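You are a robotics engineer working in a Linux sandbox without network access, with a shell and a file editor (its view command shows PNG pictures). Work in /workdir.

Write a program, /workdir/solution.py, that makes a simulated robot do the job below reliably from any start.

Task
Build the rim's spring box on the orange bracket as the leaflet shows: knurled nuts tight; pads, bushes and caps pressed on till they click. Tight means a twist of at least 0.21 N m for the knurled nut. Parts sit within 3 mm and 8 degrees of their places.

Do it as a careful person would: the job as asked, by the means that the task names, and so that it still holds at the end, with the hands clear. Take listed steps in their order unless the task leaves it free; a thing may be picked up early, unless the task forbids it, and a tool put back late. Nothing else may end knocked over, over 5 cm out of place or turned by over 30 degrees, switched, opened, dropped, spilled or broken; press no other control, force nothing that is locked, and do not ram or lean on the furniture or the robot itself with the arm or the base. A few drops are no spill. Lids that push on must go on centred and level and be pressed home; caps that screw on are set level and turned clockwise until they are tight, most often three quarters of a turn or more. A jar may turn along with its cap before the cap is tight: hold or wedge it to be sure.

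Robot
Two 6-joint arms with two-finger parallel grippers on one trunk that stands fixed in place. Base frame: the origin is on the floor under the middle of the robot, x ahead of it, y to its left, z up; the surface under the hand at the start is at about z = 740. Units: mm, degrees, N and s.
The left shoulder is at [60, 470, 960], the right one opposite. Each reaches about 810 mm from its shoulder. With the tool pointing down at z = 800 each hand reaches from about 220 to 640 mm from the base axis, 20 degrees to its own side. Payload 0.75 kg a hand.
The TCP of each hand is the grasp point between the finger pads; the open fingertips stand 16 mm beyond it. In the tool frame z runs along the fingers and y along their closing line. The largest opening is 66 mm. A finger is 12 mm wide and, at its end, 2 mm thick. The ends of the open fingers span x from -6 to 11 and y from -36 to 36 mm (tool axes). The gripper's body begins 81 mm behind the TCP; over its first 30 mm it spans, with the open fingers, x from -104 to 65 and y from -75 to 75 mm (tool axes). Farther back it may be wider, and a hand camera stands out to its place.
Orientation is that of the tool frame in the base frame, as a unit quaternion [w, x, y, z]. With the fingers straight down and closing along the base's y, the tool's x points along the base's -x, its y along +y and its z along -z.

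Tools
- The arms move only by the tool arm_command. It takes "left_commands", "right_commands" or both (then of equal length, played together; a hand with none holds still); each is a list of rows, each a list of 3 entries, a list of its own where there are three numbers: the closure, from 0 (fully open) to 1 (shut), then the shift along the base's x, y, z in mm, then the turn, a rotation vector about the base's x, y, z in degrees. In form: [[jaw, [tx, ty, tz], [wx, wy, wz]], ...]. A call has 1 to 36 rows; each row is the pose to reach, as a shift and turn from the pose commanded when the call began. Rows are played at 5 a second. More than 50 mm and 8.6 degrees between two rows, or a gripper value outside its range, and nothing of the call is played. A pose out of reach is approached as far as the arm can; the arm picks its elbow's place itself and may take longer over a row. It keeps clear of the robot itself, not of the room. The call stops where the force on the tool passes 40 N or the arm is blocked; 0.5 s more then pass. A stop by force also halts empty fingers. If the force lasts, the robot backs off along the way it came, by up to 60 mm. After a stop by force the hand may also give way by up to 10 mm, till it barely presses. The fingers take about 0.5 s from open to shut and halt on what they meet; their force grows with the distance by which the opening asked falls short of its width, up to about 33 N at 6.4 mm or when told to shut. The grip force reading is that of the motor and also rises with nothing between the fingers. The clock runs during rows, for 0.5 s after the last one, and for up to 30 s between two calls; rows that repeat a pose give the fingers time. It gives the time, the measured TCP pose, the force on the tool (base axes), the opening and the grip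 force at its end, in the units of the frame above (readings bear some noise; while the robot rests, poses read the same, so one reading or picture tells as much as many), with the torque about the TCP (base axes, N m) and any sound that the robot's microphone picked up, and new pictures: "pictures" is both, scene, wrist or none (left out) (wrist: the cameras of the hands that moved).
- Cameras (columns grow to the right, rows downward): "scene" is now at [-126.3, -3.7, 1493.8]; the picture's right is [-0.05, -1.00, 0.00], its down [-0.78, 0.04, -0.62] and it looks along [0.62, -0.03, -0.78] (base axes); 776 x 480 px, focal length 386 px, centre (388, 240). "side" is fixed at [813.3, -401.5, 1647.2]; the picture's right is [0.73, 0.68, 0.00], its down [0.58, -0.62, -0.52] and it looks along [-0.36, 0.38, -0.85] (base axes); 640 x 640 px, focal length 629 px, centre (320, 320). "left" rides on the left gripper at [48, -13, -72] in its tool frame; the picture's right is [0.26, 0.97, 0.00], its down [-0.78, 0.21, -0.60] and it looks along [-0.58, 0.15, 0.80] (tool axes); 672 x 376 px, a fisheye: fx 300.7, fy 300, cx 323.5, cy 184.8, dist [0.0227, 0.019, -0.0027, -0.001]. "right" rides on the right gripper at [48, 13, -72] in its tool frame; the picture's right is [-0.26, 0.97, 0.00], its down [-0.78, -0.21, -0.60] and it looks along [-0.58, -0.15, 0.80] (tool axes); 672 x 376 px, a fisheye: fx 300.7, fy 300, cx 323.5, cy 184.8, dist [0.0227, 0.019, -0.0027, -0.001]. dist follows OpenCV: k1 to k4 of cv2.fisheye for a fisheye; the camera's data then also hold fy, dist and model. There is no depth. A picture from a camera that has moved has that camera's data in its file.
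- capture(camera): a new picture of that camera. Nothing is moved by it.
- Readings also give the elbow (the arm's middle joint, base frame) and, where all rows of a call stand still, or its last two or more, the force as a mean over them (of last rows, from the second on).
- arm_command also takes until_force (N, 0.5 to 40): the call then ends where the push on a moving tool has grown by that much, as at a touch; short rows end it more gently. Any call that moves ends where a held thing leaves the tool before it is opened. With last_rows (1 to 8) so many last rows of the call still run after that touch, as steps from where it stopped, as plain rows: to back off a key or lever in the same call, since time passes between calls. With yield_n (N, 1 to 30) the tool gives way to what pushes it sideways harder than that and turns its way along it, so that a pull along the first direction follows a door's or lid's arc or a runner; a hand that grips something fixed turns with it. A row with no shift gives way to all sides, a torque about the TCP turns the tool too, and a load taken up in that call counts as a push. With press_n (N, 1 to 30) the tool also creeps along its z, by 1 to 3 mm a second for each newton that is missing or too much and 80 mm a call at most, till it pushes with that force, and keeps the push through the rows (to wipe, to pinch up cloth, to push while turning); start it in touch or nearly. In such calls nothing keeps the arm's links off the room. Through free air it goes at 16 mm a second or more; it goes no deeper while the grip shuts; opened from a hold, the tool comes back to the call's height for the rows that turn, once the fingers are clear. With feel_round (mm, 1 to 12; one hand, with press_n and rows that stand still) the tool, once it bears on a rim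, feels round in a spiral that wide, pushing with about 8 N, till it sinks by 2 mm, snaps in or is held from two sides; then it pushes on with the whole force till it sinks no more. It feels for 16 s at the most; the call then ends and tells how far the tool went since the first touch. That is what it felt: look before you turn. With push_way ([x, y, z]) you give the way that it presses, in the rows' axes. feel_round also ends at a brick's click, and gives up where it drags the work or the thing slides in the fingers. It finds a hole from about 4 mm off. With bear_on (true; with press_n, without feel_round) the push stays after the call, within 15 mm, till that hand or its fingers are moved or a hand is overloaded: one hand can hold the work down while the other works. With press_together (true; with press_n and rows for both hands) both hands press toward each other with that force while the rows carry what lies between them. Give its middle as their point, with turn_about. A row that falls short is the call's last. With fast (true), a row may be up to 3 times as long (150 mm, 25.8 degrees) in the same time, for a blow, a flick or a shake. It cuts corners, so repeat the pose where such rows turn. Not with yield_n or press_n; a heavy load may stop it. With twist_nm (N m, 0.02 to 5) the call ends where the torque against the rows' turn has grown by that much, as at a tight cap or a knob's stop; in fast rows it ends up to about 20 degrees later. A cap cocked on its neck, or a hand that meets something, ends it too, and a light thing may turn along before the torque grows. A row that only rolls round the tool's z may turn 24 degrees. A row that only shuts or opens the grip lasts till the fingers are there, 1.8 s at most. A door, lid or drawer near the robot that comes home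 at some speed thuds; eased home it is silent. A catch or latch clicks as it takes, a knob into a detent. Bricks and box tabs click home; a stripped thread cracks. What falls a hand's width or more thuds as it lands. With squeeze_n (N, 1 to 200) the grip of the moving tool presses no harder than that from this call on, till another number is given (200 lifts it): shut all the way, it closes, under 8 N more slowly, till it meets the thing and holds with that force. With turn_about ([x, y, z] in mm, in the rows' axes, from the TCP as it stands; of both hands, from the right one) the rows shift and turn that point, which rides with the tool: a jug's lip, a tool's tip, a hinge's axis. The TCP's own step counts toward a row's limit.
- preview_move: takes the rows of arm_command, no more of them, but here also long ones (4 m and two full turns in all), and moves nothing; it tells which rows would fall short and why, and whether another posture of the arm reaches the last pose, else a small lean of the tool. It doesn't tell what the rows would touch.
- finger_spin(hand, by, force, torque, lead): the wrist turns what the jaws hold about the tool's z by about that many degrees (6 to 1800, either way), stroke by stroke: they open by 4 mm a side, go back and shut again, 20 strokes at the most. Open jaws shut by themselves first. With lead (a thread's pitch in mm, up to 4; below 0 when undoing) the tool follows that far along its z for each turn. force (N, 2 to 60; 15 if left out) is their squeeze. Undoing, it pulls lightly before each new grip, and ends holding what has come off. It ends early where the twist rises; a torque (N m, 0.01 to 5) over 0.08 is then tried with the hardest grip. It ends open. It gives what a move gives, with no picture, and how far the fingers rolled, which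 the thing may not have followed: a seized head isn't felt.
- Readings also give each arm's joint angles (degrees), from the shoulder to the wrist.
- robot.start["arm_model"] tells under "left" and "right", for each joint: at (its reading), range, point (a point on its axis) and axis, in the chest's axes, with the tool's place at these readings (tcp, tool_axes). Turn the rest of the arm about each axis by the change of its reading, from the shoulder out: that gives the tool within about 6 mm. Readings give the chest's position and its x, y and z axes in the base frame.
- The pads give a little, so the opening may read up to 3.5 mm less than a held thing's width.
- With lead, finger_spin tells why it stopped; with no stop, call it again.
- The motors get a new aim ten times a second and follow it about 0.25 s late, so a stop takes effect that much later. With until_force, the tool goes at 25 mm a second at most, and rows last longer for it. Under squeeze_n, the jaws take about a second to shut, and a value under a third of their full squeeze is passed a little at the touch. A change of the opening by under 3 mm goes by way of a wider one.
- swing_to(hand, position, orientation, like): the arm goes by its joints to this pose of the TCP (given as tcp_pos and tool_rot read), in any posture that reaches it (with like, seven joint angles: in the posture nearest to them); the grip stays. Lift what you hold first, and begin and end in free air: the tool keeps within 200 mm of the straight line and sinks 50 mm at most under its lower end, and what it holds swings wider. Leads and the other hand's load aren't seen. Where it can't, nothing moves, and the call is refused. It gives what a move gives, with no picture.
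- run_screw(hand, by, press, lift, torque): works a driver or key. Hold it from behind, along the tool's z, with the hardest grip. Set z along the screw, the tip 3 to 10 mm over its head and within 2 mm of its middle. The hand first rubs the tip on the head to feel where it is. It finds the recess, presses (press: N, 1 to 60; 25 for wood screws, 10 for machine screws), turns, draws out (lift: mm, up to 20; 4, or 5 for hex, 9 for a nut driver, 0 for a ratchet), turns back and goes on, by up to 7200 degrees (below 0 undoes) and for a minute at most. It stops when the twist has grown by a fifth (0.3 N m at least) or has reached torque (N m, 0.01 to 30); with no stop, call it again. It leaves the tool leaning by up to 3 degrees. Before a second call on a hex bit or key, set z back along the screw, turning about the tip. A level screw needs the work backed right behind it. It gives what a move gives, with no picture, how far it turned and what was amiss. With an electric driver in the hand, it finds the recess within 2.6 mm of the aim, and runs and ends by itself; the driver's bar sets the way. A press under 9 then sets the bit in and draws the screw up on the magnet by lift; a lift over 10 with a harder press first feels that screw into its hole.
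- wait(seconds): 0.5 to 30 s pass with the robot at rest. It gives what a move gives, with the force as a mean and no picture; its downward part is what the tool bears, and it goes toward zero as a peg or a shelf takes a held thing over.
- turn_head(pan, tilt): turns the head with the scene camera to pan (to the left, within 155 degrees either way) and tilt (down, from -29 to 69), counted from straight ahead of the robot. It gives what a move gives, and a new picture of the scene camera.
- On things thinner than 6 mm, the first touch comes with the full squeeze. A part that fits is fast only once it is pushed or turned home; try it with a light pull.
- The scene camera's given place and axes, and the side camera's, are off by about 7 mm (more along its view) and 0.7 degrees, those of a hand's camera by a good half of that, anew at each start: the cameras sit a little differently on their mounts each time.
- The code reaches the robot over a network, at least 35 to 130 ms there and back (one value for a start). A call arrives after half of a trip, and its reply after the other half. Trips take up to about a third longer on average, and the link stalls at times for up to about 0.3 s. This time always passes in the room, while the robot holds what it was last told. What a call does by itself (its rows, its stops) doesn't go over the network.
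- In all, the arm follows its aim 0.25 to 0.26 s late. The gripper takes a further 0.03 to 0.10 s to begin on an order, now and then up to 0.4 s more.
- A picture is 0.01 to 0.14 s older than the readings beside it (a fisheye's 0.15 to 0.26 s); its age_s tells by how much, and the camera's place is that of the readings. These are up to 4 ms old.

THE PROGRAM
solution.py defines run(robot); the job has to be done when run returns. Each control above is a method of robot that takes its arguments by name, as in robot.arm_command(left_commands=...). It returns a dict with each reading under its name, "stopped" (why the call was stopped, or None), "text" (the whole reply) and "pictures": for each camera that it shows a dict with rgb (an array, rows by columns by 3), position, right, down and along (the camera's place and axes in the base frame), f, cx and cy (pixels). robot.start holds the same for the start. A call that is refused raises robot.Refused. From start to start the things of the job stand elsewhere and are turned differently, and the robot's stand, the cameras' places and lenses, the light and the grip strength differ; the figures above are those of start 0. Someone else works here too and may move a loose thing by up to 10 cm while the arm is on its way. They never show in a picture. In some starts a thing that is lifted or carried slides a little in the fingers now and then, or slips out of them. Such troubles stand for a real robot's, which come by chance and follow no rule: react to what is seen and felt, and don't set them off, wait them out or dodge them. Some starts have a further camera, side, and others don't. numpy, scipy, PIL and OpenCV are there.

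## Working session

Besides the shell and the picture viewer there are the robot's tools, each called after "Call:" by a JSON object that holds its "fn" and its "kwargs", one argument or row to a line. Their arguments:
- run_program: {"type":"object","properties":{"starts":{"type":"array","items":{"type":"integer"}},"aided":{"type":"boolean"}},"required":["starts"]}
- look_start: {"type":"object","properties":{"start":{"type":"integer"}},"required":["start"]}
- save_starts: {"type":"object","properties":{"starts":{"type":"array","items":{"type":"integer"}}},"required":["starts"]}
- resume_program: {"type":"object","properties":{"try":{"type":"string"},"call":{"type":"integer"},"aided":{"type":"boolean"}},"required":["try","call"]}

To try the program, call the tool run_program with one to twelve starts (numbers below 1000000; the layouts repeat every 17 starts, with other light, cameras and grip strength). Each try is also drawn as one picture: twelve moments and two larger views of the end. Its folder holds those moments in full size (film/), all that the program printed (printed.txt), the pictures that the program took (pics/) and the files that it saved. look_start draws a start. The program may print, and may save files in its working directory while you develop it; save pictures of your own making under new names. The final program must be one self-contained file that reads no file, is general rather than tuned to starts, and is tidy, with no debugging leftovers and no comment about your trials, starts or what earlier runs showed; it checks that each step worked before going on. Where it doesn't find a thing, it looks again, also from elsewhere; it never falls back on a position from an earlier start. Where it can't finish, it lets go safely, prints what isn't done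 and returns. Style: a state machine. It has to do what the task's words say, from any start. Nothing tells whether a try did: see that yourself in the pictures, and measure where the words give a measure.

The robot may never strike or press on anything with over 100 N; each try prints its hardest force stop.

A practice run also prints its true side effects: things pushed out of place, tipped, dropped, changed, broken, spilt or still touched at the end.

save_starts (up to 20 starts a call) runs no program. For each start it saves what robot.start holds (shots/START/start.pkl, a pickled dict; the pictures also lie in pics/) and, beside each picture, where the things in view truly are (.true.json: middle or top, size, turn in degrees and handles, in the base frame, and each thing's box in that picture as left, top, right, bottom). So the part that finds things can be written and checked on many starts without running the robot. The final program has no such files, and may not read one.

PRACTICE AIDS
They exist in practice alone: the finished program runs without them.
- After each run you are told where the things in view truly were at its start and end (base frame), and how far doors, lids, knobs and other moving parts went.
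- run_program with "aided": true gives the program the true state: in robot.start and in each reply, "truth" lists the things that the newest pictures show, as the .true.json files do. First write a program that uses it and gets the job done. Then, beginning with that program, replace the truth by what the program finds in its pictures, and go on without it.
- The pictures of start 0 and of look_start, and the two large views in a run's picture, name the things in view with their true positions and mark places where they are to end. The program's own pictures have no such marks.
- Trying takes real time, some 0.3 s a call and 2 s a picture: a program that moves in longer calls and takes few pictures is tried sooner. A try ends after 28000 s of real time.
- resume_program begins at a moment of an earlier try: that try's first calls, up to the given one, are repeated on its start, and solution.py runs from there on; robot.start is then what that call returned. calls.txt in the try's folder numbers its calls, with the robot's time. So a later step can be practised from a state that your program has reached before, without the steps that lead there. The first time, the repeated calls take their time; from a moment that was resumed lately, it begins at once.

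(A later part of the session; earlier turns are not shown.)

```bash
cd /workdir; cat src/g_job.py
```

```text
from f_plans import *  #dev

# ----------------------------------------------------------------------------
# Skills
# ----------------------------------------------------------------------------

HEAD_ANGLES = [(0.0, 48.0), (-12.0, 56.0), (12.0, 42.0)]


class Missing(Trouble):
    """A part is not where it was thought to be."""


def squared(pose):
    """A part's pose in the tool's frame, once the fingers have turned it square to their faces."""
    nearest = pose[:3, np.argmax(np.abs(pose[1, :3]))]
    if abs(pose[1, 2]) < 0.7 and abs(nearest[1]) < 0.999:
        return pose
    turn = Rotation.align_vectors([[0, np.sign(nearest[1]), 0]], [nearest])[0].as_matrix()
    return frame(TIP - turn @ TIP, turn) @ pose


class Job:
    """What the two hands can do with the kit."""

    def __init__(self, robot):
        self.link = Link(robot)
        self.hands = {side: Hand(self.link, side) for side in SHOULDERS}
        self.world = World(self.link)

    def other(self, hand):
        return self.hands['left' if hand.side == 'right' else 'right']

    # Looking

    def survey(self):
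        """Find all sites anew with the head, from other angles if need be; gives the picture."""
        for hand in self.hands.values():
            hand.park()
            hand.bearings.clear()
        for pan, tilt in HEAD_ANGLES:
            picture = self.world.head_picture(pan, tilt)
            missing = self.world.survey(picture)
            if not missing:
                return picture
        raise Trouble(f'the {missing[0]} is not to be seen')

    def look(self, hand, site, doubt=3.0):
        picture = hand.photograph()
        seen = self.world.sight(hand, site, picture, doubt)
        if seen is None:
            raise Trouble(f'the {site} is not where it was')
        return picture, seen

    def viewpoint(self, hand, site, point, distance, turn=0.0):
        """A pose, clear of everything, from which the hand sees a point of a site between its open fingers."""
        bearing, things = self.world.bearing(hand, site), self.world.around(site)
        target, body = carry(bearing.place, point), gripper_points(hand.side, FULL_OPENING)
        heading_out = rot(z=outward(hand.side, target))
        for more in (0, 20, 40, 70, 110):
            spot = (-5 if distance > 100 else -25, 0, distance + more)
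            views = [tool_at(target, heading_out @ rot(y=-lean) @ pointing(turn), spot) for lean in range(0, 46, 5)]
            view = next((view for view in views if stretch(hand.side, view) < EASY_STRETCH), views[-1])
            if clearance(things, carry(bearing.local(view), body)) > 18:
                break
        return view

    def get_bearing(self, hand, site, point):
        """Have a first look at a site from well above, if this hand has not seen it yet."""
        bearing = self.world.bearing(hand, site)
        if not bearing.known and site != 'table':
            hand.travel(self.viewpoint(hand, site, point, 115))
            self.look(hand, site, 30)
        return bearing

    def rehearse(self, hand, tool):
        """Look at the bracket with the open hand from a pose in which a load will hide much of it."""
        hand.opening = FULL_OPENING
        bearing = self.get_bearing(hand, 'bracket', HINGE)
        hand.travel(bearing.read(tool))
        self.look(hand, 'bracket', 8)

    def inspect(self, hand, part, seat, span):
        """How far along its axis, within a span, a part sits from its seat; None if it is not there."""
        picture, seen = self.look(hand, 'bracket', 8)
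        hiders = hand.in_view() + placed(self.world.solids('bracket', part), seen)
        half, guess = np.ptp(span) / 2, seen @ seat @ frame(np.mean(span) * UP)
        found, fit = find_part(picture, part.kind.face, frame(), guess, hiders, (1.5, 1.5, half, 0, 0, 0), (0.7, 0.7, half, 1, 1, 1))
        log('INSPECT', part.name, untwist(inv(seen @ seat) @ found), round(fit.share, 2), round(fit.cover, 2), truth(part.name))  #dev
        return (inv(seen @ seat) @ found)[2, 3] if fit.share > 0.4 and fit.cover > 0.4 else None

    def look_for(self, hand, part, point, distance, turn=0.0):
        """Look round a point of the table for a part; gives finds as (score, site, pose), best first."""
        world = self.world
        hand.opening = FULL_OPENING
        hand.travel(self.viewpoint(hand, 'table', point, distance, turn))
        picture = hand.photograph()
        away = {site: clearance(world.solids(site)[:1], carry(world.seen_from(site, 'table'), [point]))
                for site in world.places if site != 'table' and world.solids(site)}
        if min(away.values()) < 130:
            world.sight(hand, min(away, key=away.get), picture, 8)
        views = {site: world.expect(hand, site) for site in (*away, 'table')}
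        scene = hand.in_view() + world.scene(views)
        finds = []
        for _, site, foot in world.leads(picture, views, scene, part.kind):
            if distance > 100 or length(carry(world.seen_from('table', site), foot) - point) < 25 + part.kind.height / 2:
                score, pose = identify(picture, part.kind, views[site] @ frame(foot), scene)
                finds.append((score, site, inv(views[site]) @ pose))
        finds.sort(key=lambda find: -find[0])
        log('LOOK FOR', part.name, np.array(point), distance, [(round(s, 2), site, world.on_table(site, p, part).round().tolist(), p[:3, 2].round(1).tolist()) for s, site, p in finds], truth(part.name), keep('hunt', picture, [(part.kind.solids, views[site] @ p, scene) for _, site, p in finds], views=views, scene=scene, name=part.name, places=world.places.copy(), floors={s: world.floors(s) for s in views if s != 'table'}))  #dev
        return finds

    def confirm(self, part, site, pose):
        """Look closely at a find, along its axis if it lies; gives whether it is the part, and notes where."""
        for _ in range(2):
            point = self.world.on_table(site, pose, part)
            hand, turn = self.nearer_hand(point), 0.0
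            axis = self.world.seen_from('table', site)[:3, :3] @ pose[:3, 2]
            if abs(axis[2]) < 0.5:
                turn = wrap(2 * (np.degrees(np.arctan2(axis[1], axis[0])) - outward(hand.side, point))) / 2
            finds = self.look_for(hand, part, point, 60 + 0.25 * part.kind.height, turn)
            if not finds or finds[0][0] < 0.55:
                return False
            _, site, pose = finds[0]
            if abs(pose[2, 2]) > 0.5:
                break
        part.site, part.pose, part.strayed = site, pose, True
        return True

    def nearer_hand(self, point):
        """The hand on a point's side of the table, with the other one out of its way."""
        hand = self.hands['left' if point[1] > 0 else 'right']
        self.other(hand).park()
        return hand

    def hunt(self, part, last):
        """Look for a stray part: where the head sees something like it, round its last place, then all over."""
        world, picture = self.world, self.survey()
        views = {site: inv(picture.told) @ place for site, place in world.places.items()}
        leads = [(score, carry(world.seen_from('table', site), foot))
                 for score, site, foot in world.leads(picture, views, world.scene(views), part.kind)]
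        leads.sort(key=lambda lead: length(lead[1] - last) / 800 - lead[0])
        log('HUNT', part.name, last, [(round(float(s), 2), p.round().tolist()) for s, p in leads], keep('head', picture, [], views=views, scene=world.scene(views), name=part.name, places=world.places.copy(), floors={s: world.floors(s) for s in views if s != 'table'}))  #dev
        points = [point for _, point in leads[:1]] + [last] + [point for _, point in leads[1:]]
        points += [np.array([x, y, 0.0]) for y in (-220, -1, 220) for x in (330, 560)]
        for k, point in enumerate(points):
            if all(length(point - earlier) > 40 for earlier in points[:k]):
                finds = self.look_for(self.nearer_hand(point), part, point, 125)
                if any(self.confirm(part, site, pose) for score, site, pose in finds[:2] if score > 0.4):
                    return True
        return False

    # Moving the bracket

    def bracket_places(self):
        """Where the bracket stands by what each hand has seen of it since the survey."""
        bearings = [hand.bearings.get('bracket') for hand in self.hands.values()]
        return [self.world.places['bracket'] @ inv(bearing.first) @ bearing.place
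                for bearing in bearings if bearing and bearing.known]

    def drag(self, goal):
        """Take the bracket by the corner of a lug and slide it to a spot (x, y, heading)."""
        world, place = self.world, self.world.places['bracket']
        grips = [(self.hands[side], tool_at((-63.5, 52 * way, 34), pointing(0, lean)))
                 for lean in range(0, 50, 3) for side, way in (('left', 1), ('right', -1))]
        hand, grip = next((pair for pair in grips if stretch(pair[0].side, place @ pair[1]) < EASY_STRETCH), grips[-1])
        log('drag', hand.side, rotvec(grip[:3, :3] @ pointing(0).T))  #dev
        bearing = world.bearing(hand, 'bracket')
        hand.opening = 36
        hand.travel(bearing.read(shifted(grip, (-20, 0, 85))))
        self.look(hand, 'bracket', 30)
        hand.move(bearing.read(shifted(grip, (0, 0, 32))))
        self.look(hand, 'bracket')
        hand.opening = 20
        hand.move(bearing.read(grip), pace=6)
        hand.settle(bearing.read(grip), 2.0, 2.0)
        hand.jaws(0, squeeze_n=200)
        log('gap', hand.gap)  #dev
        self.look(hand, 'bracket')
        hand.offset = bearing.place[:3, 3] - place[:3, 3]
        body = gripper_points(hand.side, 20)
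        path = [p for p in slide_path(world, goal) if clearance(ROOM[1:], carry(p @ grip, body)) > 14]
        held, sag = inv(bearing.place) @ hand.pose, hand.sag
        for want in path + path[-1:]:
            want = shifted(want, hand.offset)
            now = hand.pose @ inv(held)
            level = frame(now[:3, 3] * [1, 1, 0] + bearing.place[2, 3] * UP, rot(z=heading(now)))
            hand.move(want @ inv(bearing.place) @ level @ held, pace=8, learn=0.5)
            now = hand.pose @ inv(held)
            bearing.place = frame(now[:3, 3], rot(z=heading(now)))
            self.look(hand, 'bracket', 8)
            log('lag', want[:2, 3], offset_of(want, bearing.place), 'sag', hand.sag - sag)  #dev
        hand.sag = sag
        hand.relax()
        hand.jaws(22)
        hand.rise(30)

    # Taking a part

    def locate(self, hand, part, hold, first):
        """Look at a part from the hand that is about to take it, and correct its place."""
        picture, seen = self.look(hand, part.site, 8 if first else 3)
        if part.site == part.name:
            return
        pivot = inv(part.pose) @ frame(carry(part.pose @ hold, TIP))
        hiders = hand.in_view() + placed(self.world.solids(part.site, part), seen)
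        turn = 2.0 if abs(part.pose[2, 2]) < 0.5 else 0.0
        doubt, slack = (6, 6, 0, 0, 0, 0), (4, 4, 0.3, turn / 2, turn / 2, turn)
        if part.strayed:
            slack = (20, 20, 2 if part.site == 'table' else 0.5, turn / 4, turn / 4, 4 * turn)
            doubt = (27 if part.site == 'table' else 9,) * 2 + (0, 0, 0, 3 * turn) if first else doubt
        found, fit = find_part(picture, part.kind.solids, pivot, seen @ part.pose, hiders, doubt, slack)
        if fit.share < 0.45 or fit.cover < 0.2:
            raise Missing(f'the {part.name} is not where it was')
        part.pose = inv(seen) @ found

    def pick(self, hand, part, hold):
        """Take a part in a hold, and measure how it sits in the fingers."""
        world, site, width = self.world, part.site, part.kind.width
        hand.opening = width + (14 if part.strayed else 22)
        bearing = self.get_bearing(hand, site, carry(part.pose @ hold, TIP))
        hand.travel(bearing.read(part.pose @ hold @ frame(-42 * UP)))
        self.locate(hand, part, hold, True)
        hand.move(bearing.read(part.pose @ hold @ frame(-24 * UP)), pace=6)
        self.locate(hand, part, hold, False)
        by_touch = part.strayed and part.name == 'washer'
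        goal = bearing.read(shifted(part.pose @ hold, 4 * by_touch * UP))
        hand.move(goal, pace=6, learn=0.7)
        hand.settle(goal, 1.2, 1.4)
        if by_touch:
            hand.dip(8, TIP)
        hand.jaws(0, rows=5, squeeze_n=30)
        log('gap', hand.gap, hand.reading('gripper_force'))  #dev
        if not max(width - 4, 2) < hand.gap < width + (3 if part.kind.is_round else 10):
            raise Missing(f'the {part.name} was missed')
        lying, part.site, part.strayed, hand.load = part.pose, hand.side, False, part

        def take_over():
            off = carry(inv(bearing.local(hand.pose)) @ lying @ hold, TIP) - TIP
            part.pose = frame(off * [1, 0, 1]) @ squared(inv(hold))
            log('  off', off)  #dev

        take_over()
        if site != part.name:
            picture = hand.photograph()
            if part.name != 'pin' and world.sight(hand, site, picture) is not None:
                take_over()
            self.weigh_up(hand, picture, 0.5)

    def tow(self, hand):
        """Slide the held rocker toward the shoulder, which cannot lift it at a long reach."""
        bearing, sag = hand.bearings['rocker'], hand.sag
        offset = bearing.place @ inv(self.world.places['rocker'])
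        for place in tow_path(self.world):
            bearing.place = offset @ place
            tools = [bearing.read(hold) for hold, _ in FIN_HOLDS]
            want = next((T for T in tools if stretch(hand.side, T) < EASY_STRETCH), tools[-1])
            hand.move(want, pace=8, learn=0.3)
            hand.sag = np.clip(hand.sag, sag - 0.8, sag + 0.8)
            log('tow', place[:2, 3], offset_of(want, hand.pose), hand.sag - sag, hand.reading('force'))  #dev
        hand.load.pose = inv(FIN_HOLDS[0][0])
        for _ in range(2):
            hand.move(shifted(want, 40 * UP), pace=8)
        self.weigh_up(hand, hand.photograph(), 4.0)

    def weigh_up(self, hand, picture, slip):
        """Measure how the part sits in the fingers; slip is how far it may have slid in them."""
        part = hand.load
        if not hand.holding:
            raise Trouble(f'the {part.name} has left the fingers')
        pivot = inv(part.pose) @ frame(TIP - [0, 0, 4])
        long = part.name in ('rocker', 'pin')
        swing = 2 * slip if part.name == 'rocker' else 0
        slack = (1 + slip, 0.2 + swing / 5, slip, 0.3 + swing, slip * (0.6 if part.name == 'pin' else 1), 0.3 + 0.5 * long)
        search = (3 + slip, 0, 1.5 + slip, swing, 2 * slip * long, 0)
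        down = unit(hand.pose[2, :3] * [-1, 0, -1])
        slides = range(6, 31 if part.name in ('spring', 'rocker') else 7, 6)
        trials = [(0, (0,) * 6), (0, search)] + [(slid, search) for slid in slides if slip >= 2]
        best, pose = 0.35, part.pose
        for slid, doubt in trials:
            guess = hand.mount @ shifted(part.pose, slid * down)
            found, fit = find_part(picture, part.kind.solids, pivot, guess, hand.fingers_in_view(), doubt, slack)
            if fit.share > best + 0.1 * bool(slid):
                best, pose = fit.share + 0.08, inv(hand.mount) @ found
            if best > 0.8:
                break
        log('  in hand', part.name, untwist(pose @ inv(part.pose)), round(best - 0.08, 2))  #dev
        part.pose = pose

    # Bringing a part to its seat

    def tool_for(self, hand, seat, rise=0.0):
        """The tool's reading that has the held part so far along its axis from a seat."""
        return self.world.bearing(hand, 'bracket').read(seat @ frame(rise * UP) @ inv(hand.load.pose))

    def off_seat(self, hand, seat):
        """Where the held part is in its seat's frame, by the readings."""
        return inv(seat) @ self.world.bearing(hand, 'bracket').local(hand.pose) @ hand.load.pose

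    def axis(self, hand, seat):
        return self.world.bearing(hand, 'bracket').place[:3, :3] @ seat[:3, 2]

    def view(self, hand, doubt=3.0, slip=0.3):
        hidden = hand.load.name == 'rocker'
        self.weigh_up(hand, hand.photograph() if hidden else self.look(hand, 'bracket', doubt)[0], slip)

    def look_round_load(self, hand, seat, rise):
        """Find the bracket from both sides, for a load that hides it from straight above."""
        bearing, seen = self.world.bearing(hand, 'bracket'), []
        for go, aside in ((hand.travel, (75, 45, 0)), (hand.move, (-80, 5, 0))):
            go(self.tool_for(hand, frame(aside) @ seat, rise + 25))
            self.weigh_up(hand, self.look(hand, 'bracket', 8 if bearing.known else 30)[0], 2.0)
            seen.append((bearing.place, frame(R=bearing.skew)))
            log('bearing', bearing.place[:3, 3], heading(bearing.place), rotvec(bearing.skew))  #dev
        bearing.place, skew = (between(first, second, 0.5) for first, second in zip(*seen))
        bearing.skew = skew[:3, :3]
        hand.move(self.tool_for(hand, seat, rise + 25))

    def carry_to(self, hand, seat, rise):
        """Bring the held part near the start of its way to the seat; gives the seat, turned to suit the hand."""
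        world, part = self.world, hand.load
        seat, cost = best_approach(world, hand, 'bracket', part, seat, inv(part.pose), rise)
        log('place', rotvec((seat @ inv(part.pose))[:3, :3] @ pointing(0).T), round(cost, 0))  #dev
        known = world.bearing(hand, 'bracket').known
        if part.name == 'rocker':
            self.look_round_load(hand, seat, rise)
        else:
            hand.travel(shifted(self.tool_for(hand, seat, rise + 12 * np.sign(rise)), (15 if known else 30) * UP))
            self.view(hand, 8 if known else 30, 2.0)
        return seat

    def line_up(self, hand, seat, rise, nose):
        """Set the held part's nose just before the entry, on the line along which it will be fed."""
        for gap, within in ((10, 2.0), (7, 0.6), (7, 0.7), (7, 0.9)):
            point = carry(hand.load.pose, nose * UP)
            way = hand.arc(point) if seat[2, 2] > 0.9 else self.axis(hand, seat) * np.sign(rise)
            hand.settle(shifted(self.tool_for(hand, seat, rise), gap * way), within, 0.45 * gap, point, way)
            self.view(hand)
            point = carry(hand.load.pose, nose * UP)
            miss = carry(hand.pose, point) - carry(self.tool_for(hand, seat, rise), point)
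            log('line up', round(length(np.cross(miss, way)), 1), round(miss @ way, 1), rotvec(self.off_seat(hand, seat)[:3, :3]))  #dev
            if length(np.cross(miss, way)) < 0.8:
                break

    def feed(self, hand, seat, rise):
        """Move the held part along its axis to so far from the seat; gives where it got to."""
        hand.move(self.tool_for(hand, seat, rise), pace=5, learn=0)
        off = self.off_seat(hand, seat)
        log('feed', round(rise, 1), off[:3, 3], rotvec(off[:3, :3]), hand.reading('force'))  #dev
        return off[2, 3]

    def push(self, hand, seat, rise, amount):
        force = hand.push(-np.sign(rise) * self.axis(hand, seat), amount, hand.load.pose[:3, 3])
        off = self.off_seat(hand, seat)  #dev
        log('push', amount, round(force, 1), off[:3, 3], rotvec(off[:3, :3]), hand.reading('force'))  #dev
        return force

    def engage(self, hand, seat, rise, nose):
        """Get the held part past the entry of its seat."""
        out = np.sign(rise)

        def entered():
            return (rise - self.off_seat(hand, seat)[2, 3]) * out > 2.5 or self.link.clicked

        for _ in range(4):
            self.line_up(hand, seat, rise, nose)
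            if seat[2, 2] > 0.9:
                hand.dip(self.off_seat(hand, seat)[2, 3] - rise + 4, hand.load.pose[:3, 3])
                log('dip', self.off_seat(hand, seat)[:3, 3], hand.reading('force'))  #dev
            else:
                self.feed(hand, seat, rise - 4.5 * out)
            if not entered():
                self.push(hand, seat, rise, 5)
            if not entered():
                log('MISSED at', self.off_seat(hand, seat)[:3, 3])  #dev
                hand.feel_round(-out * self.axis(hand, seat), 6)
                log('felt', self.off_seat(hand, seat)[:3, 3])  #dev
                self.view(hand, 8, 1.0)
            if entered():
                return
            hand.relax()
            self.feed(hand, seat, rise + 14 * out)
        raise Trouble(f'the {hand.load.name} does not go on')

    def slide(self, hand, seat, end):
        """Lead the engaged part on to so far from the seat, or till it sticks."""
        at = self.off_seat(hand, seat)[2, 3]
        way = np.sign(end - at)
        for stop in np.linspace(at, end, int(abs(end - at) / 22) + 2)[1:]:
            if (stop - self.feed(hand, seat, stop)) * way > 7:
                break

    def withdraw(self, hand, seat, rise):
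        """Lead the held part back out of its seat, if it is in there."""
        off = self.off_seat(hand, seat)[:3, 3]
        if length(off[:2]) < 8 and (off[2] - rise) * np.sign(rise) < 5:
            self.slide(hand, seat, rise + 14 * np.sign(rise))

    # Letting go

    def let_go(self, hand, pose, site='bracket'):
        part = hand.load
        hand.relax()
        hand.jaws(part.kind.width + 9, squeeze_n=200)
        part.site, part.pose, hand.load = site, pose, None

    def lay_down(self, hand, berths, hold=None):
        """Put the held part on the table, in the handiest of some poses there."""
        part = hand.load
        hold = inv(part.pose) if hold is None else hold
        berth, _ = min((best_approach(self.world, hand, 'table', part, berth, hold) for berth in berths),
                       key=lambda option: option[1])
        tool = self.world.bearing(hand, 'table').read(berth @ hold)
        hand.travel(shifted(tool, 30 * UP))
        hand.settle(shifted(tool, 12 * UP), 5, 3)
        hand.dip(hand.pose[2, 3] - tool[2, 3] + 5, TIP)
        log('laid', offset_of(hand.pose, tool), hand.reading('force'))  #dev
        self.let_go(hand, berth, 'table')
        part.strayed = True
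        hand.move(hand.pose @ frame(-40 * UP), pace=8)

    def come_clear(self, hand):
        """Open an empty hand a little and lift it off whatever it is at."""
        if not hand.parked:
            hand.jaws(min(hand.gap + 14, FULL_OPENING), squeeze_n=200)
            hand.rise()
```

```bash
cd /workdir; cat src/h_steps.py; cat src/f_plans.py
```

```text
from g_job import *  #dev

# ----------------------------------------------------------------------------
# The leaflet's steps
# ----------------------------------------------------------------------------

# Where the bracket is worked on (x, y, heading): within the left hand's upright reach, then within both hands'.
LEFT_SPOT = (297.0, 42.0, 0.0)
WORK_SPOT = (314.0, -10.0, 0.0)
PIN_SEAT = frame((HINGE[0], -64.5, 31.3), TO_LEFT)
# The twist to be read at a tight nut: what is asked for, with room for the wrist's own friction.
TIGHT_NM = 0.35


class Step:
    """A part that is let down over a stud.

    seat is its place on the bracket, and leeway by how much it may seem to stand off it. rise is
    how far along its axis it stands from entry as it enters, with the point nose mm from its origin.
    Where the part hides the bracket, the open hand first has a look from the rehearsal pose.
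    """

    spot, nose, rehearsal, leeway = WORK_SPOT, 0.0, None, 3.0

    def __init__(self, name, side, seat, rise=None):
        self.name, self.side, self.seat, self.entry = name, side, seat, seat
        self.rise = STUD_TOP - seat[2, 3] if rise is None else rise
        self.span = (-3, self.rise)

    def prepare(self, job, hand, part):
        """What has to be done before the part is taken."""
        job.other(hand).park()
        if self.rehearsal is not None:
            job.rehearse(hand, self.rehearsal)

    def lift(self, job, hand):
        hand.move(shifted(hand.pose, 30 * UP), pace=6)

    def fix(self, job, hand, seat):
        """Bring the part, which has entered, to its seat, and let go of it."""
        job.slide(hand, seat, -2)
        job.let_go(hand, seat)

    def secure(self, job, hand, part):
        """What is left to do once the part has been let go."""

    def needs_taking(self, job, off):
        """Whether a part that stands so far off its seat has to be taken in the fingers again."""
        return off > self.leeway


class RockerStep(Step):
    def lift(self, job, hand):
        job.tow(hand)


class SnapStep(Step):
    """A part that is pressed on till it clicks."""

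    def __init__(self, name, side, seat, rise, spot=WORK_SPOT):
        super().__init__(name, side, seat, rise)
        self.spot = spot

    def fix(self, job, hand, seat):
        if not job.link.clicked:
            job.slide(hand, seat, -2)
        for _ in range(9):
            if job.link.clicked or job.push(hand, seat, self.rise, 5) > 30:
                break
        if not job.link.clicked:
            raise Trouble(f'the {self.name} does not click')
        job.let_go(hand, seat)

    def needs_taking(self, job, off):
        return not job.link.clicked


class SpringStep(Step):
    def fix(self, job, hand, seat):
        """Lower the spring into its cup; where it stands on the cup's rim, feel round for the way in."""
        rim = 5.5
        for _ in range(3):
            job.slide(hand, seat, rim + 5)
            hand.dip(job.off_seat(hand, seat)[2, 3] + 1, hand.load.pose[:3, 3])
            job.view(hand, 4, 1.0)
            log('NEST dip', job.off_seat(hand, seat)[:3, 3], hand.reading('force'))  #dev
            if job.off_seat(hand, seat)[2, 3] > rim / 4:
                hand.feel_round(-job.axis(hand, seat), 5)
                job.view(hand, 6, 1.0)
                log('NEST felt', job.off_seat(hand, seat)[:3, 3], hand.reading('force'))  #dev
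            if job.off_seat(hand, seat)[2, 3] < rim / 2:
                return job.let_go(hand, seat)
            hand.relax()
        raise Trouble('the spring does not sink into its cup')


class LooseStep(Step):
    """A part that is let go just short of its seat, and is got home without being taken again."""

    def fix(self, job, hand, seat):
        job.slide(hand, seat, 4)
        job.let_go(hand, seat)

    def needs_taking(self, job, off):
        return False

    def over_stud(self, job, hand, height, roll, point=TIP):
        """The upright tool's pose with a point of it on the stud's axis, rolled from facing outward."""
        bearing = job.world.bearing(hand, 'bracket')
        roll += outward(hand.side, carry(bearing.place, self.seat[:3, 3])) - heading(bearing.place)
        return bearing.read(tool_at((*self.seat[:2, 3], height), pointing(roll), point))


class KeeperStep(LooseStep):
    leeway, pinches = 2.4, 0

    def secure(self, job, hand, part):
        """Pinch the keeper and the spring together, crosswise, so that its spigot drops into the spring."""
        self.pinches += 1
        hand.opening = 42
        for roll in ((-90, 0) if self.pinches % 2 else (45, -45)):
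            tool = self.over_stud(job, hand, 65, roll)
            hand.move(shifted(tool, 14 * UP), tool, pace=6)
            hand.settle(tool, 1.5, 1.5)
            hand.jaws(0, rows=5, squeeze_n=30)
            log('pinch gap', hand.gap, job.world.bearing(hand, 'bracket').local(hand.pose)[:3, 3])  #dev
            hand.jaws(42, squeeze_n=200)
        hand.rise(8)


class WasherStep(KeeperStep):
    leeway = 3.0

    def secure(self, job, hand, part):
        """A washer that stands high lies on a keeper that has not dropped in."""
        if part.pose[2, 3] > self.seat[2, 3] + self.leeway:
            super().secure(job, hand, part)


class NutStep(LooseStep):
    leeway = 5.0

    def fix(self, job, hand, seat):
        job.slide(hand, seat, 9)
        job.let_go(hand, seat @ frame(3 * UP))

    def grip(self, job, hand, angle, inset):
        """Roll the open hand to an angle and shut it on the nut, whose axis is to lie so far in from the tool's."""
        job.look(hand, 'bracket', 8)
        hand.roll(angle)
        bearing, point = job.world.bearing(hand, 'bracket'), TIP_ON_AXIS + (inset, 0, 0)
        level = pointing(heading(bearing.local(hand.pose)) + 180)
        hand.settle(bearing.read(tool_at(self.seat[:3, 3] + 4.5 * UP, level, point)), 1.1, 2.5, point)
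        hand.jaws(0, rows=5, squeeze_n=200)
        log('nut gap', hand.gap, carry(bearing.local(hand.pose), point))  #dev
        if hand.gap < 22:
            raise Missing('the nut is not on its stud')

    def run_down(self, job, hand):
        """Turn the nut down its thread, stroke by stroke, till it stops."""
        hand.rise()
        hand.opening = 44
        hand.true_up()
        hand.travel(self.over_stud(job, hand, STUD_TOP + 12, 0, TIP_ON_AXIS))
        for stroke in range(12):
            self.grip(job, hand, -150, 1.2)
            for _ in range(3 * (stroke < 2)):
                if hand.push(-UP, 4) > 5:
                    break
            stopped = hand.roll(150, 10, twist_nm=0.17)
            if stroke < 2:
                hand.relax()
            hand.jaws(44)
            if stopped:
                return hand.rise(35)
        raise Trouble('the nut does not come to its seat')

    def tighten(self, job, hand):
        """Turn on by small steps till the twist is enough; gives whether it is."""
        hand.roll(-10)
        self.grip(job, hand, -10, 3.5)
        torques = [0.0]
        while len(torques) < (30 if max(torques) > 0.16 else 10) and torques[-1] < TIGHT_NM:
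            hand.roll(hand.command[5] + (3.5 if torques[-1] < 0.22 else 2.0))
            torques.append(-hand.pose[:3, 2] @ hand.reading('torque'))
        log('TORQUE', np.round(torques, 2).tolist())  #dev
        hand.jaws(44)
        return np.mean(torques[-2:]) > 0.85 * TIGHT_NM

    def secure(self, job, hand, part):
        for _ in range(4):
            self.run_down(job, hand)
            if self.tighten(job, hand):
                return
        raise Trouble('the nut does not get tight')


def push_pin(job, pin):
    """Push the pin's head against its lug with the right hand's fingertips, which stay there."""
    hand, home = job.hands['right'], PIN_SEAT[1, 3]
    bearing = job.world.bearing(hand, 'bracket')

    def behind(y):
        return tool_at((HINGE[0], y, HINGE[2] - 1.5), pointing(90, 25), TIP_CORNER)

    def tips():
        return carry(bearing.local(hand.pose), TIP_CORNER)

    if hand.gap > 5 or length(tips() - pin.pose[:3, 3]) > 12:
        job.rehearse(hand, shifted(behind(pin.pose[1, 3] - 15), 15 * UP))
        hand.opening = 2
        hand.move(bearing.read(behind(pin.pose[1, 3] - 12)), pace=6)
        hand.settle(bearing.read(behind(pin.pose[1, 3] - 12)), 1.5, 2.0, TIP_CORNER)
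    stalls = 0
    while stalls < 2 and home - tips()[1] > 1.0:
        before = tips()[1]
        if home - before > 4:
            hand.move(bearing.read(behind(min(before + 18, home))), pace=4, learn=0)
        else:
            hand.push(bearing.place[:3, 1], 2.5, TIP_CORNER)
        pin.pose = shifted(PIN_SEAT, (0, min(max(tips()[1], pin.pose[1, 3]) - home, 0), 0))
        job.look(hand, 'bracket', 8)
        stalls += tips()[1] - before < min(0.4 * (home - before), 6)
        log('push pin', tips(), hand.reading('force'), truth('pin'))  #dev
    if home - tips()[1] > 3 or length((tips() - HINGE)[::2]) > 8:
        raise Trouble('the pin does not go home')
    pin.pose = PIN_SEAT


def leave_pin(hand):
    hand.relax()
    hand.move(hand.pose @ frame((4, 0, -20)), pace=6)
    hand.jaws(FULL_OPENING)


class PinStep(LooseStep):
    """The pin goes in by its shank as far as the fingers can follow, and is pushed the rest of the way."""

    nose, rehearsal, leeway = 135.5, tool_at((-50, -135, 45), pointing(90, 10)), 3.5

    def __init__(self):
        super().__init__('pin', 'right', PIN_SEAT, -52)
        self.entry, self.span = frame((HINGE[0], -137.5, HINGE[2]), TO_LEFT), (-90, 3)

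    def fix(self, job, hand, seat):
        job.slide(hand, seat, 0)
        job.view(hand, 4, 2)
        job.let_go(hand, seat @ frame(job.off_seat(hand, seat)[2, 3] * UP))
        hand.rise(25)

    def secure(self, job, hand, part):
        push_pin(job, part)
        leave_pin(hand)


class PinCapStep(SnapStep):
    """The right hand passes the cap over by way of the table, and backs the pin while the left one presses."""

    rehearsal, leeway = tool_at((-50, 90, 45), pointing(-90, 28)), 4.0

    def __init__(self):
        super().__init__('pin cap', 'left', frame((HINGE[0], 59.0, 31.0), TO_LEFT), 12)

    def prepare(self, job, hand, part):
        world, right = job.world, job.other(hand)
        if part.site == 'rack' and not part.strayed:
            hand.park()
            job.get_bearing(right, 'rack', part.pose[:3, 3])
            hold, part.pose, _ = choose_hold(world, right, part, CAP_END_HOLDS)
            job.pick(right, part, hold)
            right.rise(20)
            job.lay_down(right, [world.seen_from('table', 'bracket') @ frame((135, -10, 9), rot(z=30) @ TO_LEFT)])
        push_pin(job, world.part('pin'))
        job.rehearse(hand, self.rehearsal)

    def fix(self, job, hand, seat):
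        backing = job.other(hand)
        way = job.world.bearing(backing, 'bracket').place[:3, 1]
        for _ in range(12):
            force = 0 if job.link.clicked else job.push(hand, seat, self.rise, 3)
            if job.link.clicked or min(force, backing.push(way, 3, TIP_CORNER)) > 25:
                break
        if not job.link.clicked:
            raise Trouble('the pin cap does not click')
        backing.relax()
        job.let_go(hand, seat)

    def secure(self, job, hand, part):
        job.look(job.other(hand), 'bracket', 8)
        push_pin(job, job.world.part('pin'))
        leave_pin(job.other(hand))


def leaflet():
    def on(places, height):
        return [frame((x, y, height)) for x, y in places]

    return ([SnapStep('bush', 'left', seat, 4, LEFT_SPOT) for seat in on(CORNER_HOLES, 0)]
            + [SnapStep('pad', 'left', seat, 8, LEFT_SPOT) for seat in on(PEGS, 4)]
            + [RockerStep('rocker', 'left', frame(ROCKER_SEAT * UP)), PinStep(), PinCapStep()]
            + [Step('cup', 'left', seat) for seat in on(STUDS, 24.5)]
            + [SpringStep('spring', 'right', seat) for seat in on(STUDS, 28.5)]
            + [KeeperStep('keeper', 'right', seat) for seat in on(STUDS, 68.5)]
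            + [WasherStep('washer', 'right', seat) for seat in on(STUDS, 81.5)]
            + [NutStep('nut', 'right', seat) for seat in on(STUDS, 83.5)]
            + [SnapStep('thread cap', 'right', seat, 12) for seat in on(STUDS, 96.0)])
from e_world import *  #dev

# ----------------------------------------------------------------------------
# Planning
# ----------------------------------------------------------------------------

LIFTING_RADIUS = 520.0
BEARABLE_COST = 130.0


def footprint(slab, step=12.0):
    """Points round the edge of a base plate."""
    return np.vstack([a + np.outer(np.linspace(0, 1, 2 + int(length(b - a) / step)), b - a)
                      for a, b, _, _ in slab.edges if a[2] == b[2] > 0])


def plates(world, but):
    """The base plates of all sites but one."""
    return [solid for site, place in world.places.items() if site not in (but, 'table')
            for solid in placed(world.solids(site)[:1], place)]


def slide_path(world, goal):
    """Places of the bracket from where it stands to goal (x, y, heading), keeping off the trays."""
    start = world.places['bracket']
    first = np.array([start[0, 3], start[1, 3], heading(start)])
    others = plates(world, 'bracket')
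    edge = footprint(SITE_SHAPES['bracket'][0]) * [1, 1, 0.5]
    changes = np.array([(0, y, a) for y in range(-39, 40, 3) for a in range(-21, 22, 3)], float)
    effort = ((changes[:, None] - changes) ** 2).sum(2) * 0.05
    count = max(2, int(abs(goal[0] - first[0]) / 15))
    straight = [first + (np.asarray(goal) - first) * (k + 1) / count for k in range(count)]
    middle = len(changes) // 2
    cost, choices = np.where(np.arange(len(changes)) == middle, 0, np.inf), []
    for spot in straight:
        points = np.array([carry(standing(*(spot + change)), edge) for change in changes])
        total = cost + effort
        choices.append(total.argmin(1))
        cost = total.min(1) + np.maximum(25 - clearance(others, points), 0) ** 2 * 0.1
    index, path = middle, []
    for spot, choice in zip(straight[::-1], choices[::-1]):
        path.insert(0, standing(*(spot + changes[index])))
        index = choice[index]
    return path


def tow_path(world):
    """Places of the rocker on its way round the trays to where the left arm can lift it."""
    start = world.places['rocker']
    others = plates(world, 'rocker')
    edge = footprint(KINDS['rocker'].solids[0]) * [1, 1, 0.5]
    options = []
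    for angle in range(80, 181, 10):
        for count in range(12):
            path = [shifted(start, rot(z=angle)[:, 0] * 30 * k) for k in range(count + 1)]
            inward = (SHOULDERS['left'] - carry(path[-1], FIN)) * [1, 1, 0]
            rest = max(length(inward) - LIFTING_RADIUS, 0)
            path += [shifted(path[-1], unit(inward) * d) for d in np.linspace(0, rest, int(rest / 30) + 2)[1:]]
            room = clearance(others, np.array([carry(place, edge) for place in path[1:]])).min()
            options.append((30 * count + rest + 40 * max(18 - room, 0), path[1:]))
    return min(options, key=lambda option: option[0])[1]


def standing(x, y, turn):
    return frame((x, y, TABLE_Z), rot(z=turn))


def strain(side, reads):
    """Cost of each of some poses for an arm: infinite out of its range, least upright and in the middle of it."""
    def angle(a, b):
        return np.degrees(np.arccos(np.clip((a * b).sum(-1), -1, 1)))

    along = reads[:, :3, 2]
    wrist = reads[:, :3, 3] - HAND_LENGTH * along - SHOULDERS[side]
    reach = np.linalg.norm(wrist, axis=1)
    droop = (np.arccos(np.minimum(reach / ARM_LENGTH, 1)) - np.arcsin(wrist[:, 2] / reach))[:, None]
    ahead = unit(wrist * [1, 1, 0])
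    forearm = np.cos(droop) * ahead - np.sin(droop) * UP
    hinge = unit(np.cross(forearm, along))
    swivel, bend, roll = angle(hinge, np.cross(UP, ahead)), angle(forearm, along), angle(hinge, reads[:, :3, 1])
    tilt = angle(along, -UP)
    cost = (np.maximum(reach - 560, 0) / 10) ** 2 + (np.maximum(28 - bend, 0) / 4) ** 2 + roll * 0.03 + tilt * 0.25
    possible = (reach < FULL_STRETCH - 3) & (reach > 250) & (swivel < 80) & (bend > 12) & (bend < 116) & (roll < 140) & (tilt < 62)
    return np.where(possible, cost, np.inf)


def crowding(things, bounds, body, tools):
    """Cost of each of some tool poses for how near the gripper's body comes to things, which lie within bounds."""
    wanted = 9.0
    points = np.vstack([carry(tool, body) for tool in tools])
    x, y, z = points.T.copy()
    lows, highs = bounds[:, 0] - wanted, bounds[:, 1] + wanted
    room = np.full(len(tools), wanted)
    for k in np.flatnonzero(((lows < points.max(0)) & (highs > points.min(0))).all(1)):
        near = np.flatnonzero((z < highs[k, 2]) & (x > lows[k, 0]) & (x < highs[k, 0]) & (y > lows[k, 1]) & (y < highs[k, 1]))
        if len(near):
            tool, point = np.divmod(near, len(body))
            underfoot = (bounds[k, 1, 2] < carry(tools[0], TIP)[2] + 1) & (body[point, 2] > TIP[2] - 8)
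            np.minimum.at(room, tool, things[k].distance(carry(inv(things[k].pose), points[near])) + wanted * underfoot)
    return (wanted - room) * 3 + np.maximum(2 - room, 0) * 30


def best_approach(world, hand, site, part, seat, hold, rise=0.0):
    """The best turn about its own axis for a part that is to be at seat in some hold; and its cost."""
    bearing = world.bearing(hand, site)
    seats = seat @ part.kind.turns
    costs = np.maximum(strain(hand.side, bearing.read(seats @ hold)),
                       strain(hand.side, bearing.read(frame(10 * UP) @ seats @ frame(rise * UP) @ hold)))
    best = (seat, np.inf)
    if np.isinf(costs).all():
        return best
    things = [solid for solid in world.around(site, part) if not isinstance(solid, Hole)]
    bounds = np.array([bounds_of(solid) for solid in things])
    body = np.vstack([gripper_points(hand.side, part.kind.width + more) for more in (0, 12)])
    for batch in np.array_split(np.argsort(costs), max(len(costs) // 6, 1)):
        if costs[batch[0]] >= best[1]:
            break
        total = costs[batch] + crowding(things, bounds, body, seats[batch] @ hold)
        best = min(best, (seats[batch[np.argmin(total)]], total.min()), key=lambda option: option[1])
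    return best


def choose_hold(world, hand, part, holds, seat=None, rise=0.0):
    """The hold that suits both where a part lies and its seat, the part's pose turned to suit that, and the cost."""
    options = []
    for hold, penalty in holds:
        turned, cost = best_approach(world, hand, part.site, part, part.pose, hold)
        cost += penalty
        if seat is not None and part.kind.is_round and np.isfinite(cost):
            cost += best_approach(world, hand, 'bracket', part, seat, hold, rise)[1]
        options.append((hold, turned, cost))
        if len(options) > 2 and options[-3][2] < min(options[-2][2], cost, 15):
            break
    return min(options, key=lambda option: option[2])


def berths(world, part):
    """Ways for a part to stand or lie on the table, at places well apart that leave room for the fingers."""
    points = np.array([(x, y, 8.0) for x in range(280, 531, 25) for y in range(-325, 326, 25)])
    things = [solid for solid in world.around('table', part) if solid.paint != 'table']
    room = clearance(things, points[:, None]) - part.kind.height / 2
    spots = []
    for k in np.argsort(0.03 * np.abs(points[:, 1]) - np.minimum(room, 60)):
        if room[k] > 20 and all(length(points[k, :2] - spot[:2, 3]) > 90 for spot in spots):
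            spots.append(frame(points[k] * [1, 1, 0]))
    return [spot @ rest for spot in spots[:8] for rest in part.kind.rests(60) if rest[2, 2] > -0.5]


def plan_regrasp(world, hands, part, onward):
    """The first of up to three moves by which a part gets to lie handy, on the table.

    onward gives the cost of going on from a pose there. Gives the hand, its hold, where it is to lay
    the part, and the hold that it ends in: the part may tip by one step as it is set down.
    """
    holds = part.kind.tumbling_holds()
    poses = berths(world, part)

    def costs(site, pose):
        return [[best_approach(world, hand, site, part, pose, hold)[1] for hold in holds] for hand in hands]

    take = np.array([costs('table', berth) for berth in poses])
    tipped = np.array([np.roll(take, -tip, 2) + 15 * abs(tip) for tip in (-1, 0, 1)])
    leave, rest = tipped.min(0), np.array([onward(berth) for berth in poses])
    for _ in range(2):
        rest = np.minimum(rest, 60 + (take + (leave + rest[:, None, None]).min(0)).min((1, 2)))
    total = costs(part.site, part.pose) + leave + rest[:, None, None]
    berth, hand, hold = best = np.unravel_index(np.argmin(total), total.shape)
    log('regrasp', hands[hand].side, 'hold', 15 * hold, 'tip', np.argmin(tipped[:, berth, hand, hold]) - 1, poses[berth][:3, 3], poses[berth][:3, 2], 'total', total[best], 'rest', rest[berth])  #dev
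    if total[best] > 3 * BEARABLE_COST:
        raise Trouble(f'no hand can get at the {part.name}')
    last = (hold + np.argmin(tipped[:, berth, hand, hold]) - 1) % len(holds)
    return hands[hand], holds[hold], poses[berth], holds[last]
```

```bash
cd /workdir; cat src/i_machine.py; cat dev/hooks.py; cat dev/driver3.py; cat S L; cat build.py
```

```text
from h_steps import *  #dev
import traceback, time  #dev

# ----------------------------------------------------------------------------
# The state machine
# ----------------------------------------------------------------------------

State = Enum('State', 'START SURVEY NEXT BRING FETCH REGRASP FIT FIX SECURE CHECK RECOVER SEARCH FINISH DONE')
MOST_SETBACKS = 9


class Attempt:
    """How the present step has gone so far."""

    def __init__(self):
        self.part = None
        self.seat = None            # the entry, turned to suit the hand, once the part has been brought there
        self.last_place = None
        self.maybe_seated = self.on_seat = self.searched = False
        self.setbacks = self.drags = self.checks = 0


class Assembly:
    """Works through the leaflet. Each state is a method that gives the next state."""

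    def __init__(self, robot):
        self.job = Job(robot)
        self.world = self.job.world
        self.steps = leaflet()
        self.now = Attempt()
        self.calibrated = False
        self.doubtful = []

    @property
    def step(self):
        return self.steps[0]

    @property
    def hand(self):
        return self.job.hands[self.step.side]

    def run(self, state=State.START):
        trouble = None
        while state is not State.DONE:
            log('====', state.name, self.steps[0].name if self.steps else '')  #dev
            try:
                state = getattr(self, state.name.lower())()
            except (Trouble, ValueError) as error:
                log('TROUBLE', error if isinstance(error, Trouble) else traceback.format_exc())  #dev
                trouble = error
                self.now.setbacks += 1
                self.now.maybe_seated &= not (state is State.SECURE and isinstance(error, Missing))
                given_up = self.now.setbacks > MOST_SETBACKS or not self.steps
                state = State.DONE if state is State.FINISH else State.FINISH if given_up else State.RECOVER
        if self.doubtful:
            print('Fitted, but not seen to be home:', ', '.join(self.doubtful))
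        if self.steps:
            print(f'Not done, since {trouble}:', ', '.join(step.name for step in self.steps))
        log('END cpu', round(time.process_time()))  #dev

    def start(self):
        for hand in self.job.hands.values():
            hand.opening = FULL_OPENING
            hand.park()
        for hand in self.job.hands.values():
            hand.calibrate()
        self.calibrated = True
        return State.SURVEY

    def survey(self):
        self.job.survey()
        return State.NEXT

    def next(self):
        """See that the bracket stands where the step is done, and choose the part."""
        ckpt(self, 19 - len(self.steps))  #dev
        if not self.steps:
            return State.FINISH

        def astray(place):
            return length(place[:2, 3] - self.step.spot[:2]) > 10 or abs(heading(place)) > 5

        if self.now.drags < 4:
            if any(map(astray, self.job.bracket_places())):
                return State.SURVEY
            if astray(self.world.places['bracket']):
                return State.BRING
        self.now.part = self.now.part or self.world.part(self.step.name)
        return State.FETCH if self.now.part.site else State.SEARCH

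    def bring(self):
        self.now.drags += 1
        for hand in self.job.hands.values():
            hand.park()
        self.job.drag(self.step.spot)
        return State.SURVEY

    def fetch(self):
        job, step, now, hand, part = self.job, self.step, self.now, self.hand, self.now.part
        now.seat, now.maybe_seated = None, now.on_seat
        step.prepare(job, hand, part)
        job.get_bearing(hand, part.site, carry(part.pose @ part.kind.holds[0][0], TIP))
        hold, pose, cost = choose_hold(self.world, hand, part, part.kind.holds, step.entry, step.rise)
        log('hold', part.name, 'tool', rotvec((pose @ hold)[:3, :3] @ pointing(0).T), round(cost, 0))  #dev
        if cost > (BEARABLE_COST if part.strayed else 2 * BEARABLE_COST):
            return State.REGRASP
        part.pose = pose
        job.pick(hand, part, hold)
        if now.on_seat:
            now.seat = frame(step.seat[:3, 3], pose[:3, :3])
            return State.FIX
        step.lift(job, hand)
        return State.FIT

    def regrasp(self):
        """Lay a part that cannot be taken to its seat as it lies in a handier place or attitude."""
        job, step, part = self.job, self.step, self.now.part
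        self.now.setbacks += 1
        for hand in job.hands.values():
            job.come_clear(hand)
            hand.park()
        if not part.kind.is_round or self.now.setbacks > MOST_SETBACKS:
            raise Trouble(f'the {part.name} is out of reach')

        def onward(pose):
            return choose_hold(self.world, self.hand, Part(part.name, 'table', pose), part.kind.holds, step.entry, step.rise)[2]

        hand, hold, berth, last_hold = plan_regrasp(self.world, list(job.hands.values()), part, onward)
        part.pose = best_approach(self.world, hand, part.site, part, part.pose, hold)[0]
        job.pick(hand, part, hold)
        hand.rise(30)
        job.lay_down(hand, [berth], last_hold)
        self.now.last_place = berth[:3, 3]
        return State.SEARCH

    def fit(self):
        job, step, now = self.job, self.step, self.now
        job.link.clicked, now.maybe_seated = False, True
        now.seat = job.carry_to(self.hand, step.entry, step.rise)
        job.engage(self.hand, now.seat, step.rise, step.nose)
        return State.FIX

    def fix(self):
        self.step.fix(self.job, self.hand, self.now.seat)
        self.now.on_seat = True
        return State.SECURE

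    def secure(self):
        self.step.secure(self.job, self.hand, self.now.part)
        return State.CHECK

    def check(self):
        """Look whether the part sits on its seat, and go on to the next step if it does."""
        step, now = self.step, self.now
        now.checks += 1
        self.hand.rise()
        off = self.job.inspect(self.hand, now.part, step.seat, (-6, 6))
        if off is None and not now.searched:
            raise Missing(f'the {step.name} is not on its seat')
        if off is None or off * np.sign(step.rise) > step.leeway:
            log('CHECK DOUBTS', step.name, off)  #dev
            if off is not None and now.checks < 4:
                return self.mend(off)
            self.doubtful.append(step.name)
        now.part.site, now.part.pose, now.part.fitted = 'bracket', step.seat, True
        self.job.link.clicked = False
        self.steps.pop(0)
        self.now = Attempt()
        return State.NEXT

    def mend(self, off):
        """The state in which a part that stands so far off its seat is dealt with."""
        part, self.now.on_seat = self.now.part, True
        part.site, part.pose = 'bracket', self.step.seat @ frame(off * UP)
        return State.FETCH if self.step.needs_taking(self.job, off) else State.SECURE

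    def recover(self):
        """After a setback: try again with a part that is still held, else get the hands clear and search."""
        job, step, now, part = self.job, self.step, self.now, self.now.part
        ckpt(self, f'trouble{job.link.calls}')  #dev
        for hand in job.hands.values():
            keep('trouble_' + hand.side, hand.photograph(), []) if not hand.parked else 0  #dev
            hand.relax()
            if hand.load:
                now.last_place = hand.pose[:3, 3] * [1, 1, 0]
                if not hand.holding:
                    part.site = hand.load = None
                elif job.link.clicked and now.seat is not None:
                    return State.FIX
                else:
                    if now.seat is not None:
                        job.withdraw(hand, now.seat, step.rise)
                    now.on_seat = False
                    if hand is self.hand and (now.setbacks % 2 or not part.kind.is_round):
                        return State.FIT
                    job.lay_down(hand, berths(self.world, part))
                    now.maybe_seated = False
        if part and part.site:
            now.last_place = self.world.on_table(part.site, part.pose, part)
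        for hand in job.hands.values():
            job.come_clear(hand)
        return State.SEARCH if part else State.SURVEY if self.calibrated else State.START

    def search(self):
        """Find the step's part again: on its seat, if it has been there, or wherever it has got to."""
        job, step, now, hand, part = self.job, self.step, self.now, self.hand, self.now.part
        was_on_seat, now.on_seat, part.site = now.on_seat, False, None
        if now.maybe_seated:
            hand.opening = FULL_OPENING
            job.other(hand).park()
            hand.travel(job.viewpoint(hand, 'bracket', step.seat[:3, 3], 85))
            now.maybe_seated = now.setbacks < 6
            off = job.inspect(hand, part, step.seat, step.span)
            if off is not None:
                now.maybe_seated = True
                return self.mend(off)
        if part.name == 'rocker':
            part.site, part.pose = 'rocker', frame()
            return State.SURVEY
        if job.hunt(part, now.last_place):
            return State.NEXT
        if not was_on_seat:
            raise Missing(f'the {part.name} is nowhere to be seen')
        now.searched = now.maybe_seated = True
        job.get_bearing(hand, 'bracket', step.seat[:3, 3])
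        return self.mend(0.0)

    def finish(self):
        """Put down what is still held, and bring the hands clear."""
        for hand in self.job.hands.values():
            hand.relax()
            if hand.holding:
                if self.now.seat is not None:
                    self.job.withdraw(hand, self.now.seat, self.step.rise)
                self.job.lay_down(hand, berths(self.world, hand.load))
            hand.load = None
            self.job.come_clear(hand)
            hand.park()
        keep('end', self.world.head_picture(0, 48), [])  #dev
        return State.DONE


def run(robot):
    Assembly(robot).run()
"""dev-only logging"""
import pickle, numpy as np, time
np.set_printoptions(precision=1,suppress=True,linewidth=220)
N=[0]; LINK=[None]; TRUTH=[None]
def log(*a):
    t=LINK[0].latest['time'] if LINK[0] else 0
    with open('log.txt','a') as f: print(f'[{t:6.1f} #{LINK[0].calls if LINK[0] else 0}]',*a,file=f)
def keep(tag,picture,items,**more):
    N[0]+=1
    name=f'v{N[0]:03d}_{tag.replace(" ","_")}'
    pickle.dump(dict(data=picture.data,gains=picture.gains,items=items,truth=TRUTH[0],**more),open(name+'.pkl','wb'))
    return name
def ckpt(m,tag):
    l=m.job.link; r,l.robot=l.robot,None; full=l.latest; l.latest={k:v for k,v in full.items() if k!='pictures'}
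    pickle.dump(m,open(f'ck_{tag}.pkl','wb')); l.robot,l.latest=r,full
    log('CKPT',tag,'call',l.calls)
def restore(robot,run,tag):
    import glob
    m=pickle.load(open(sorted(glob.glob(f"/workdir/runs/{run}*/ck_{tag}.pkl"),key=len)[0],'rb')); m.job.link.robot=robot; LINK[0]=m.job.link
    import c_kit
    for p in m.world.parts: p.kind=c_kit.KINDS[p.name]
    return m
def said(r):
    return ' | '.join(l for l in r['text'].split('\n') if not l.startswith(('left_','right_','chest','head ','time','left joints','right joints','stops so far')))

NAMES={'bush':'bush','pad':'pad','rocker':'rocker','pin':'hinge pin','pin cap':'pin cap','cup':'cup','spring':'spring','keeper':'keeper','washer':'washer','nut':'nut','thread cap':'thread cap'}
def truth(name):
    t=TRUTH[0]
    if not t: return ''
    if isinstance(t,dict): t=t.get('things',t)
    try: return 'TRUE '+' '.join(str([round(v,1) for v in x['centre']])+('T%d'%x['tilt'] if x.get('tilt',0)>6 else '') for x in t if x['name'].endswith(name)).replace(', ',',')
    except Exception as e: return 'TRUE? '+str(t)[:300]
import sys; sys.path.insert(0,'/workdir/src')
from i_machine import *
#!/bin/bash
# S run : one-line summary of each start
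for d in $(ls -d /workdir/runs/$1*|sort -V); do echo "$(basename $d) steps=$(grep -E 'CKPT [0-9]+ ' $d/log.txt|tail -1|awk '{print $(NF-2)}') $(grep -E 'TROUBLE|Error|DOUBTS' $d/log.txt | sed 's/^\[ *\([0-9]*\)[.0-9]* #\([0-9]*\)\]/#\2/; s/TROUBLE //; s/; the commanded.*//; s/stopped: stopped in row//' | cut -c1-${W:-95} | head -${N:-6} | tr '\n' '|')"; done
#!/bin/bash
# L run [from-pattern] [grep -v pattern]
f=$(ls -d /workdir/runs/$1*|head -1)/log.txt
sed -n "/${2:-.}/,\$p" $f | sed 's/ spread \[[^]]*\]//; s/  */ /g; s/\[ /[/g; s/ \]/]/g; s/^\[[0-9.]* #\([0-9]*\)\]/\1/' | grep -Ev "${3:-NOTHING}|^ *File|^ *~|^ *\^" | cut -c1-${W:-150}
"""Concatenate src/*.py without the #dev lines -> final.py"""
import glob,re,sys
out=[]
for f in sorted(glob.glob('/workdir/src/[a-z]_*.py')):
    out.append(''.join(l for l in open(f) if not l.rstrip().endswith('#dev')).strip('\n'))
text=open('/workdir/src/head.txt').read()+'\n\n\n'.join(out)+'\n'
text=re.sub(r'\n{4,}','\n\n\n',text)
open(sys.argv[1] if len(sys.argv)>1 else '/workdir/final.py','w').write(text); print(text.count('\n'),'lines')
```

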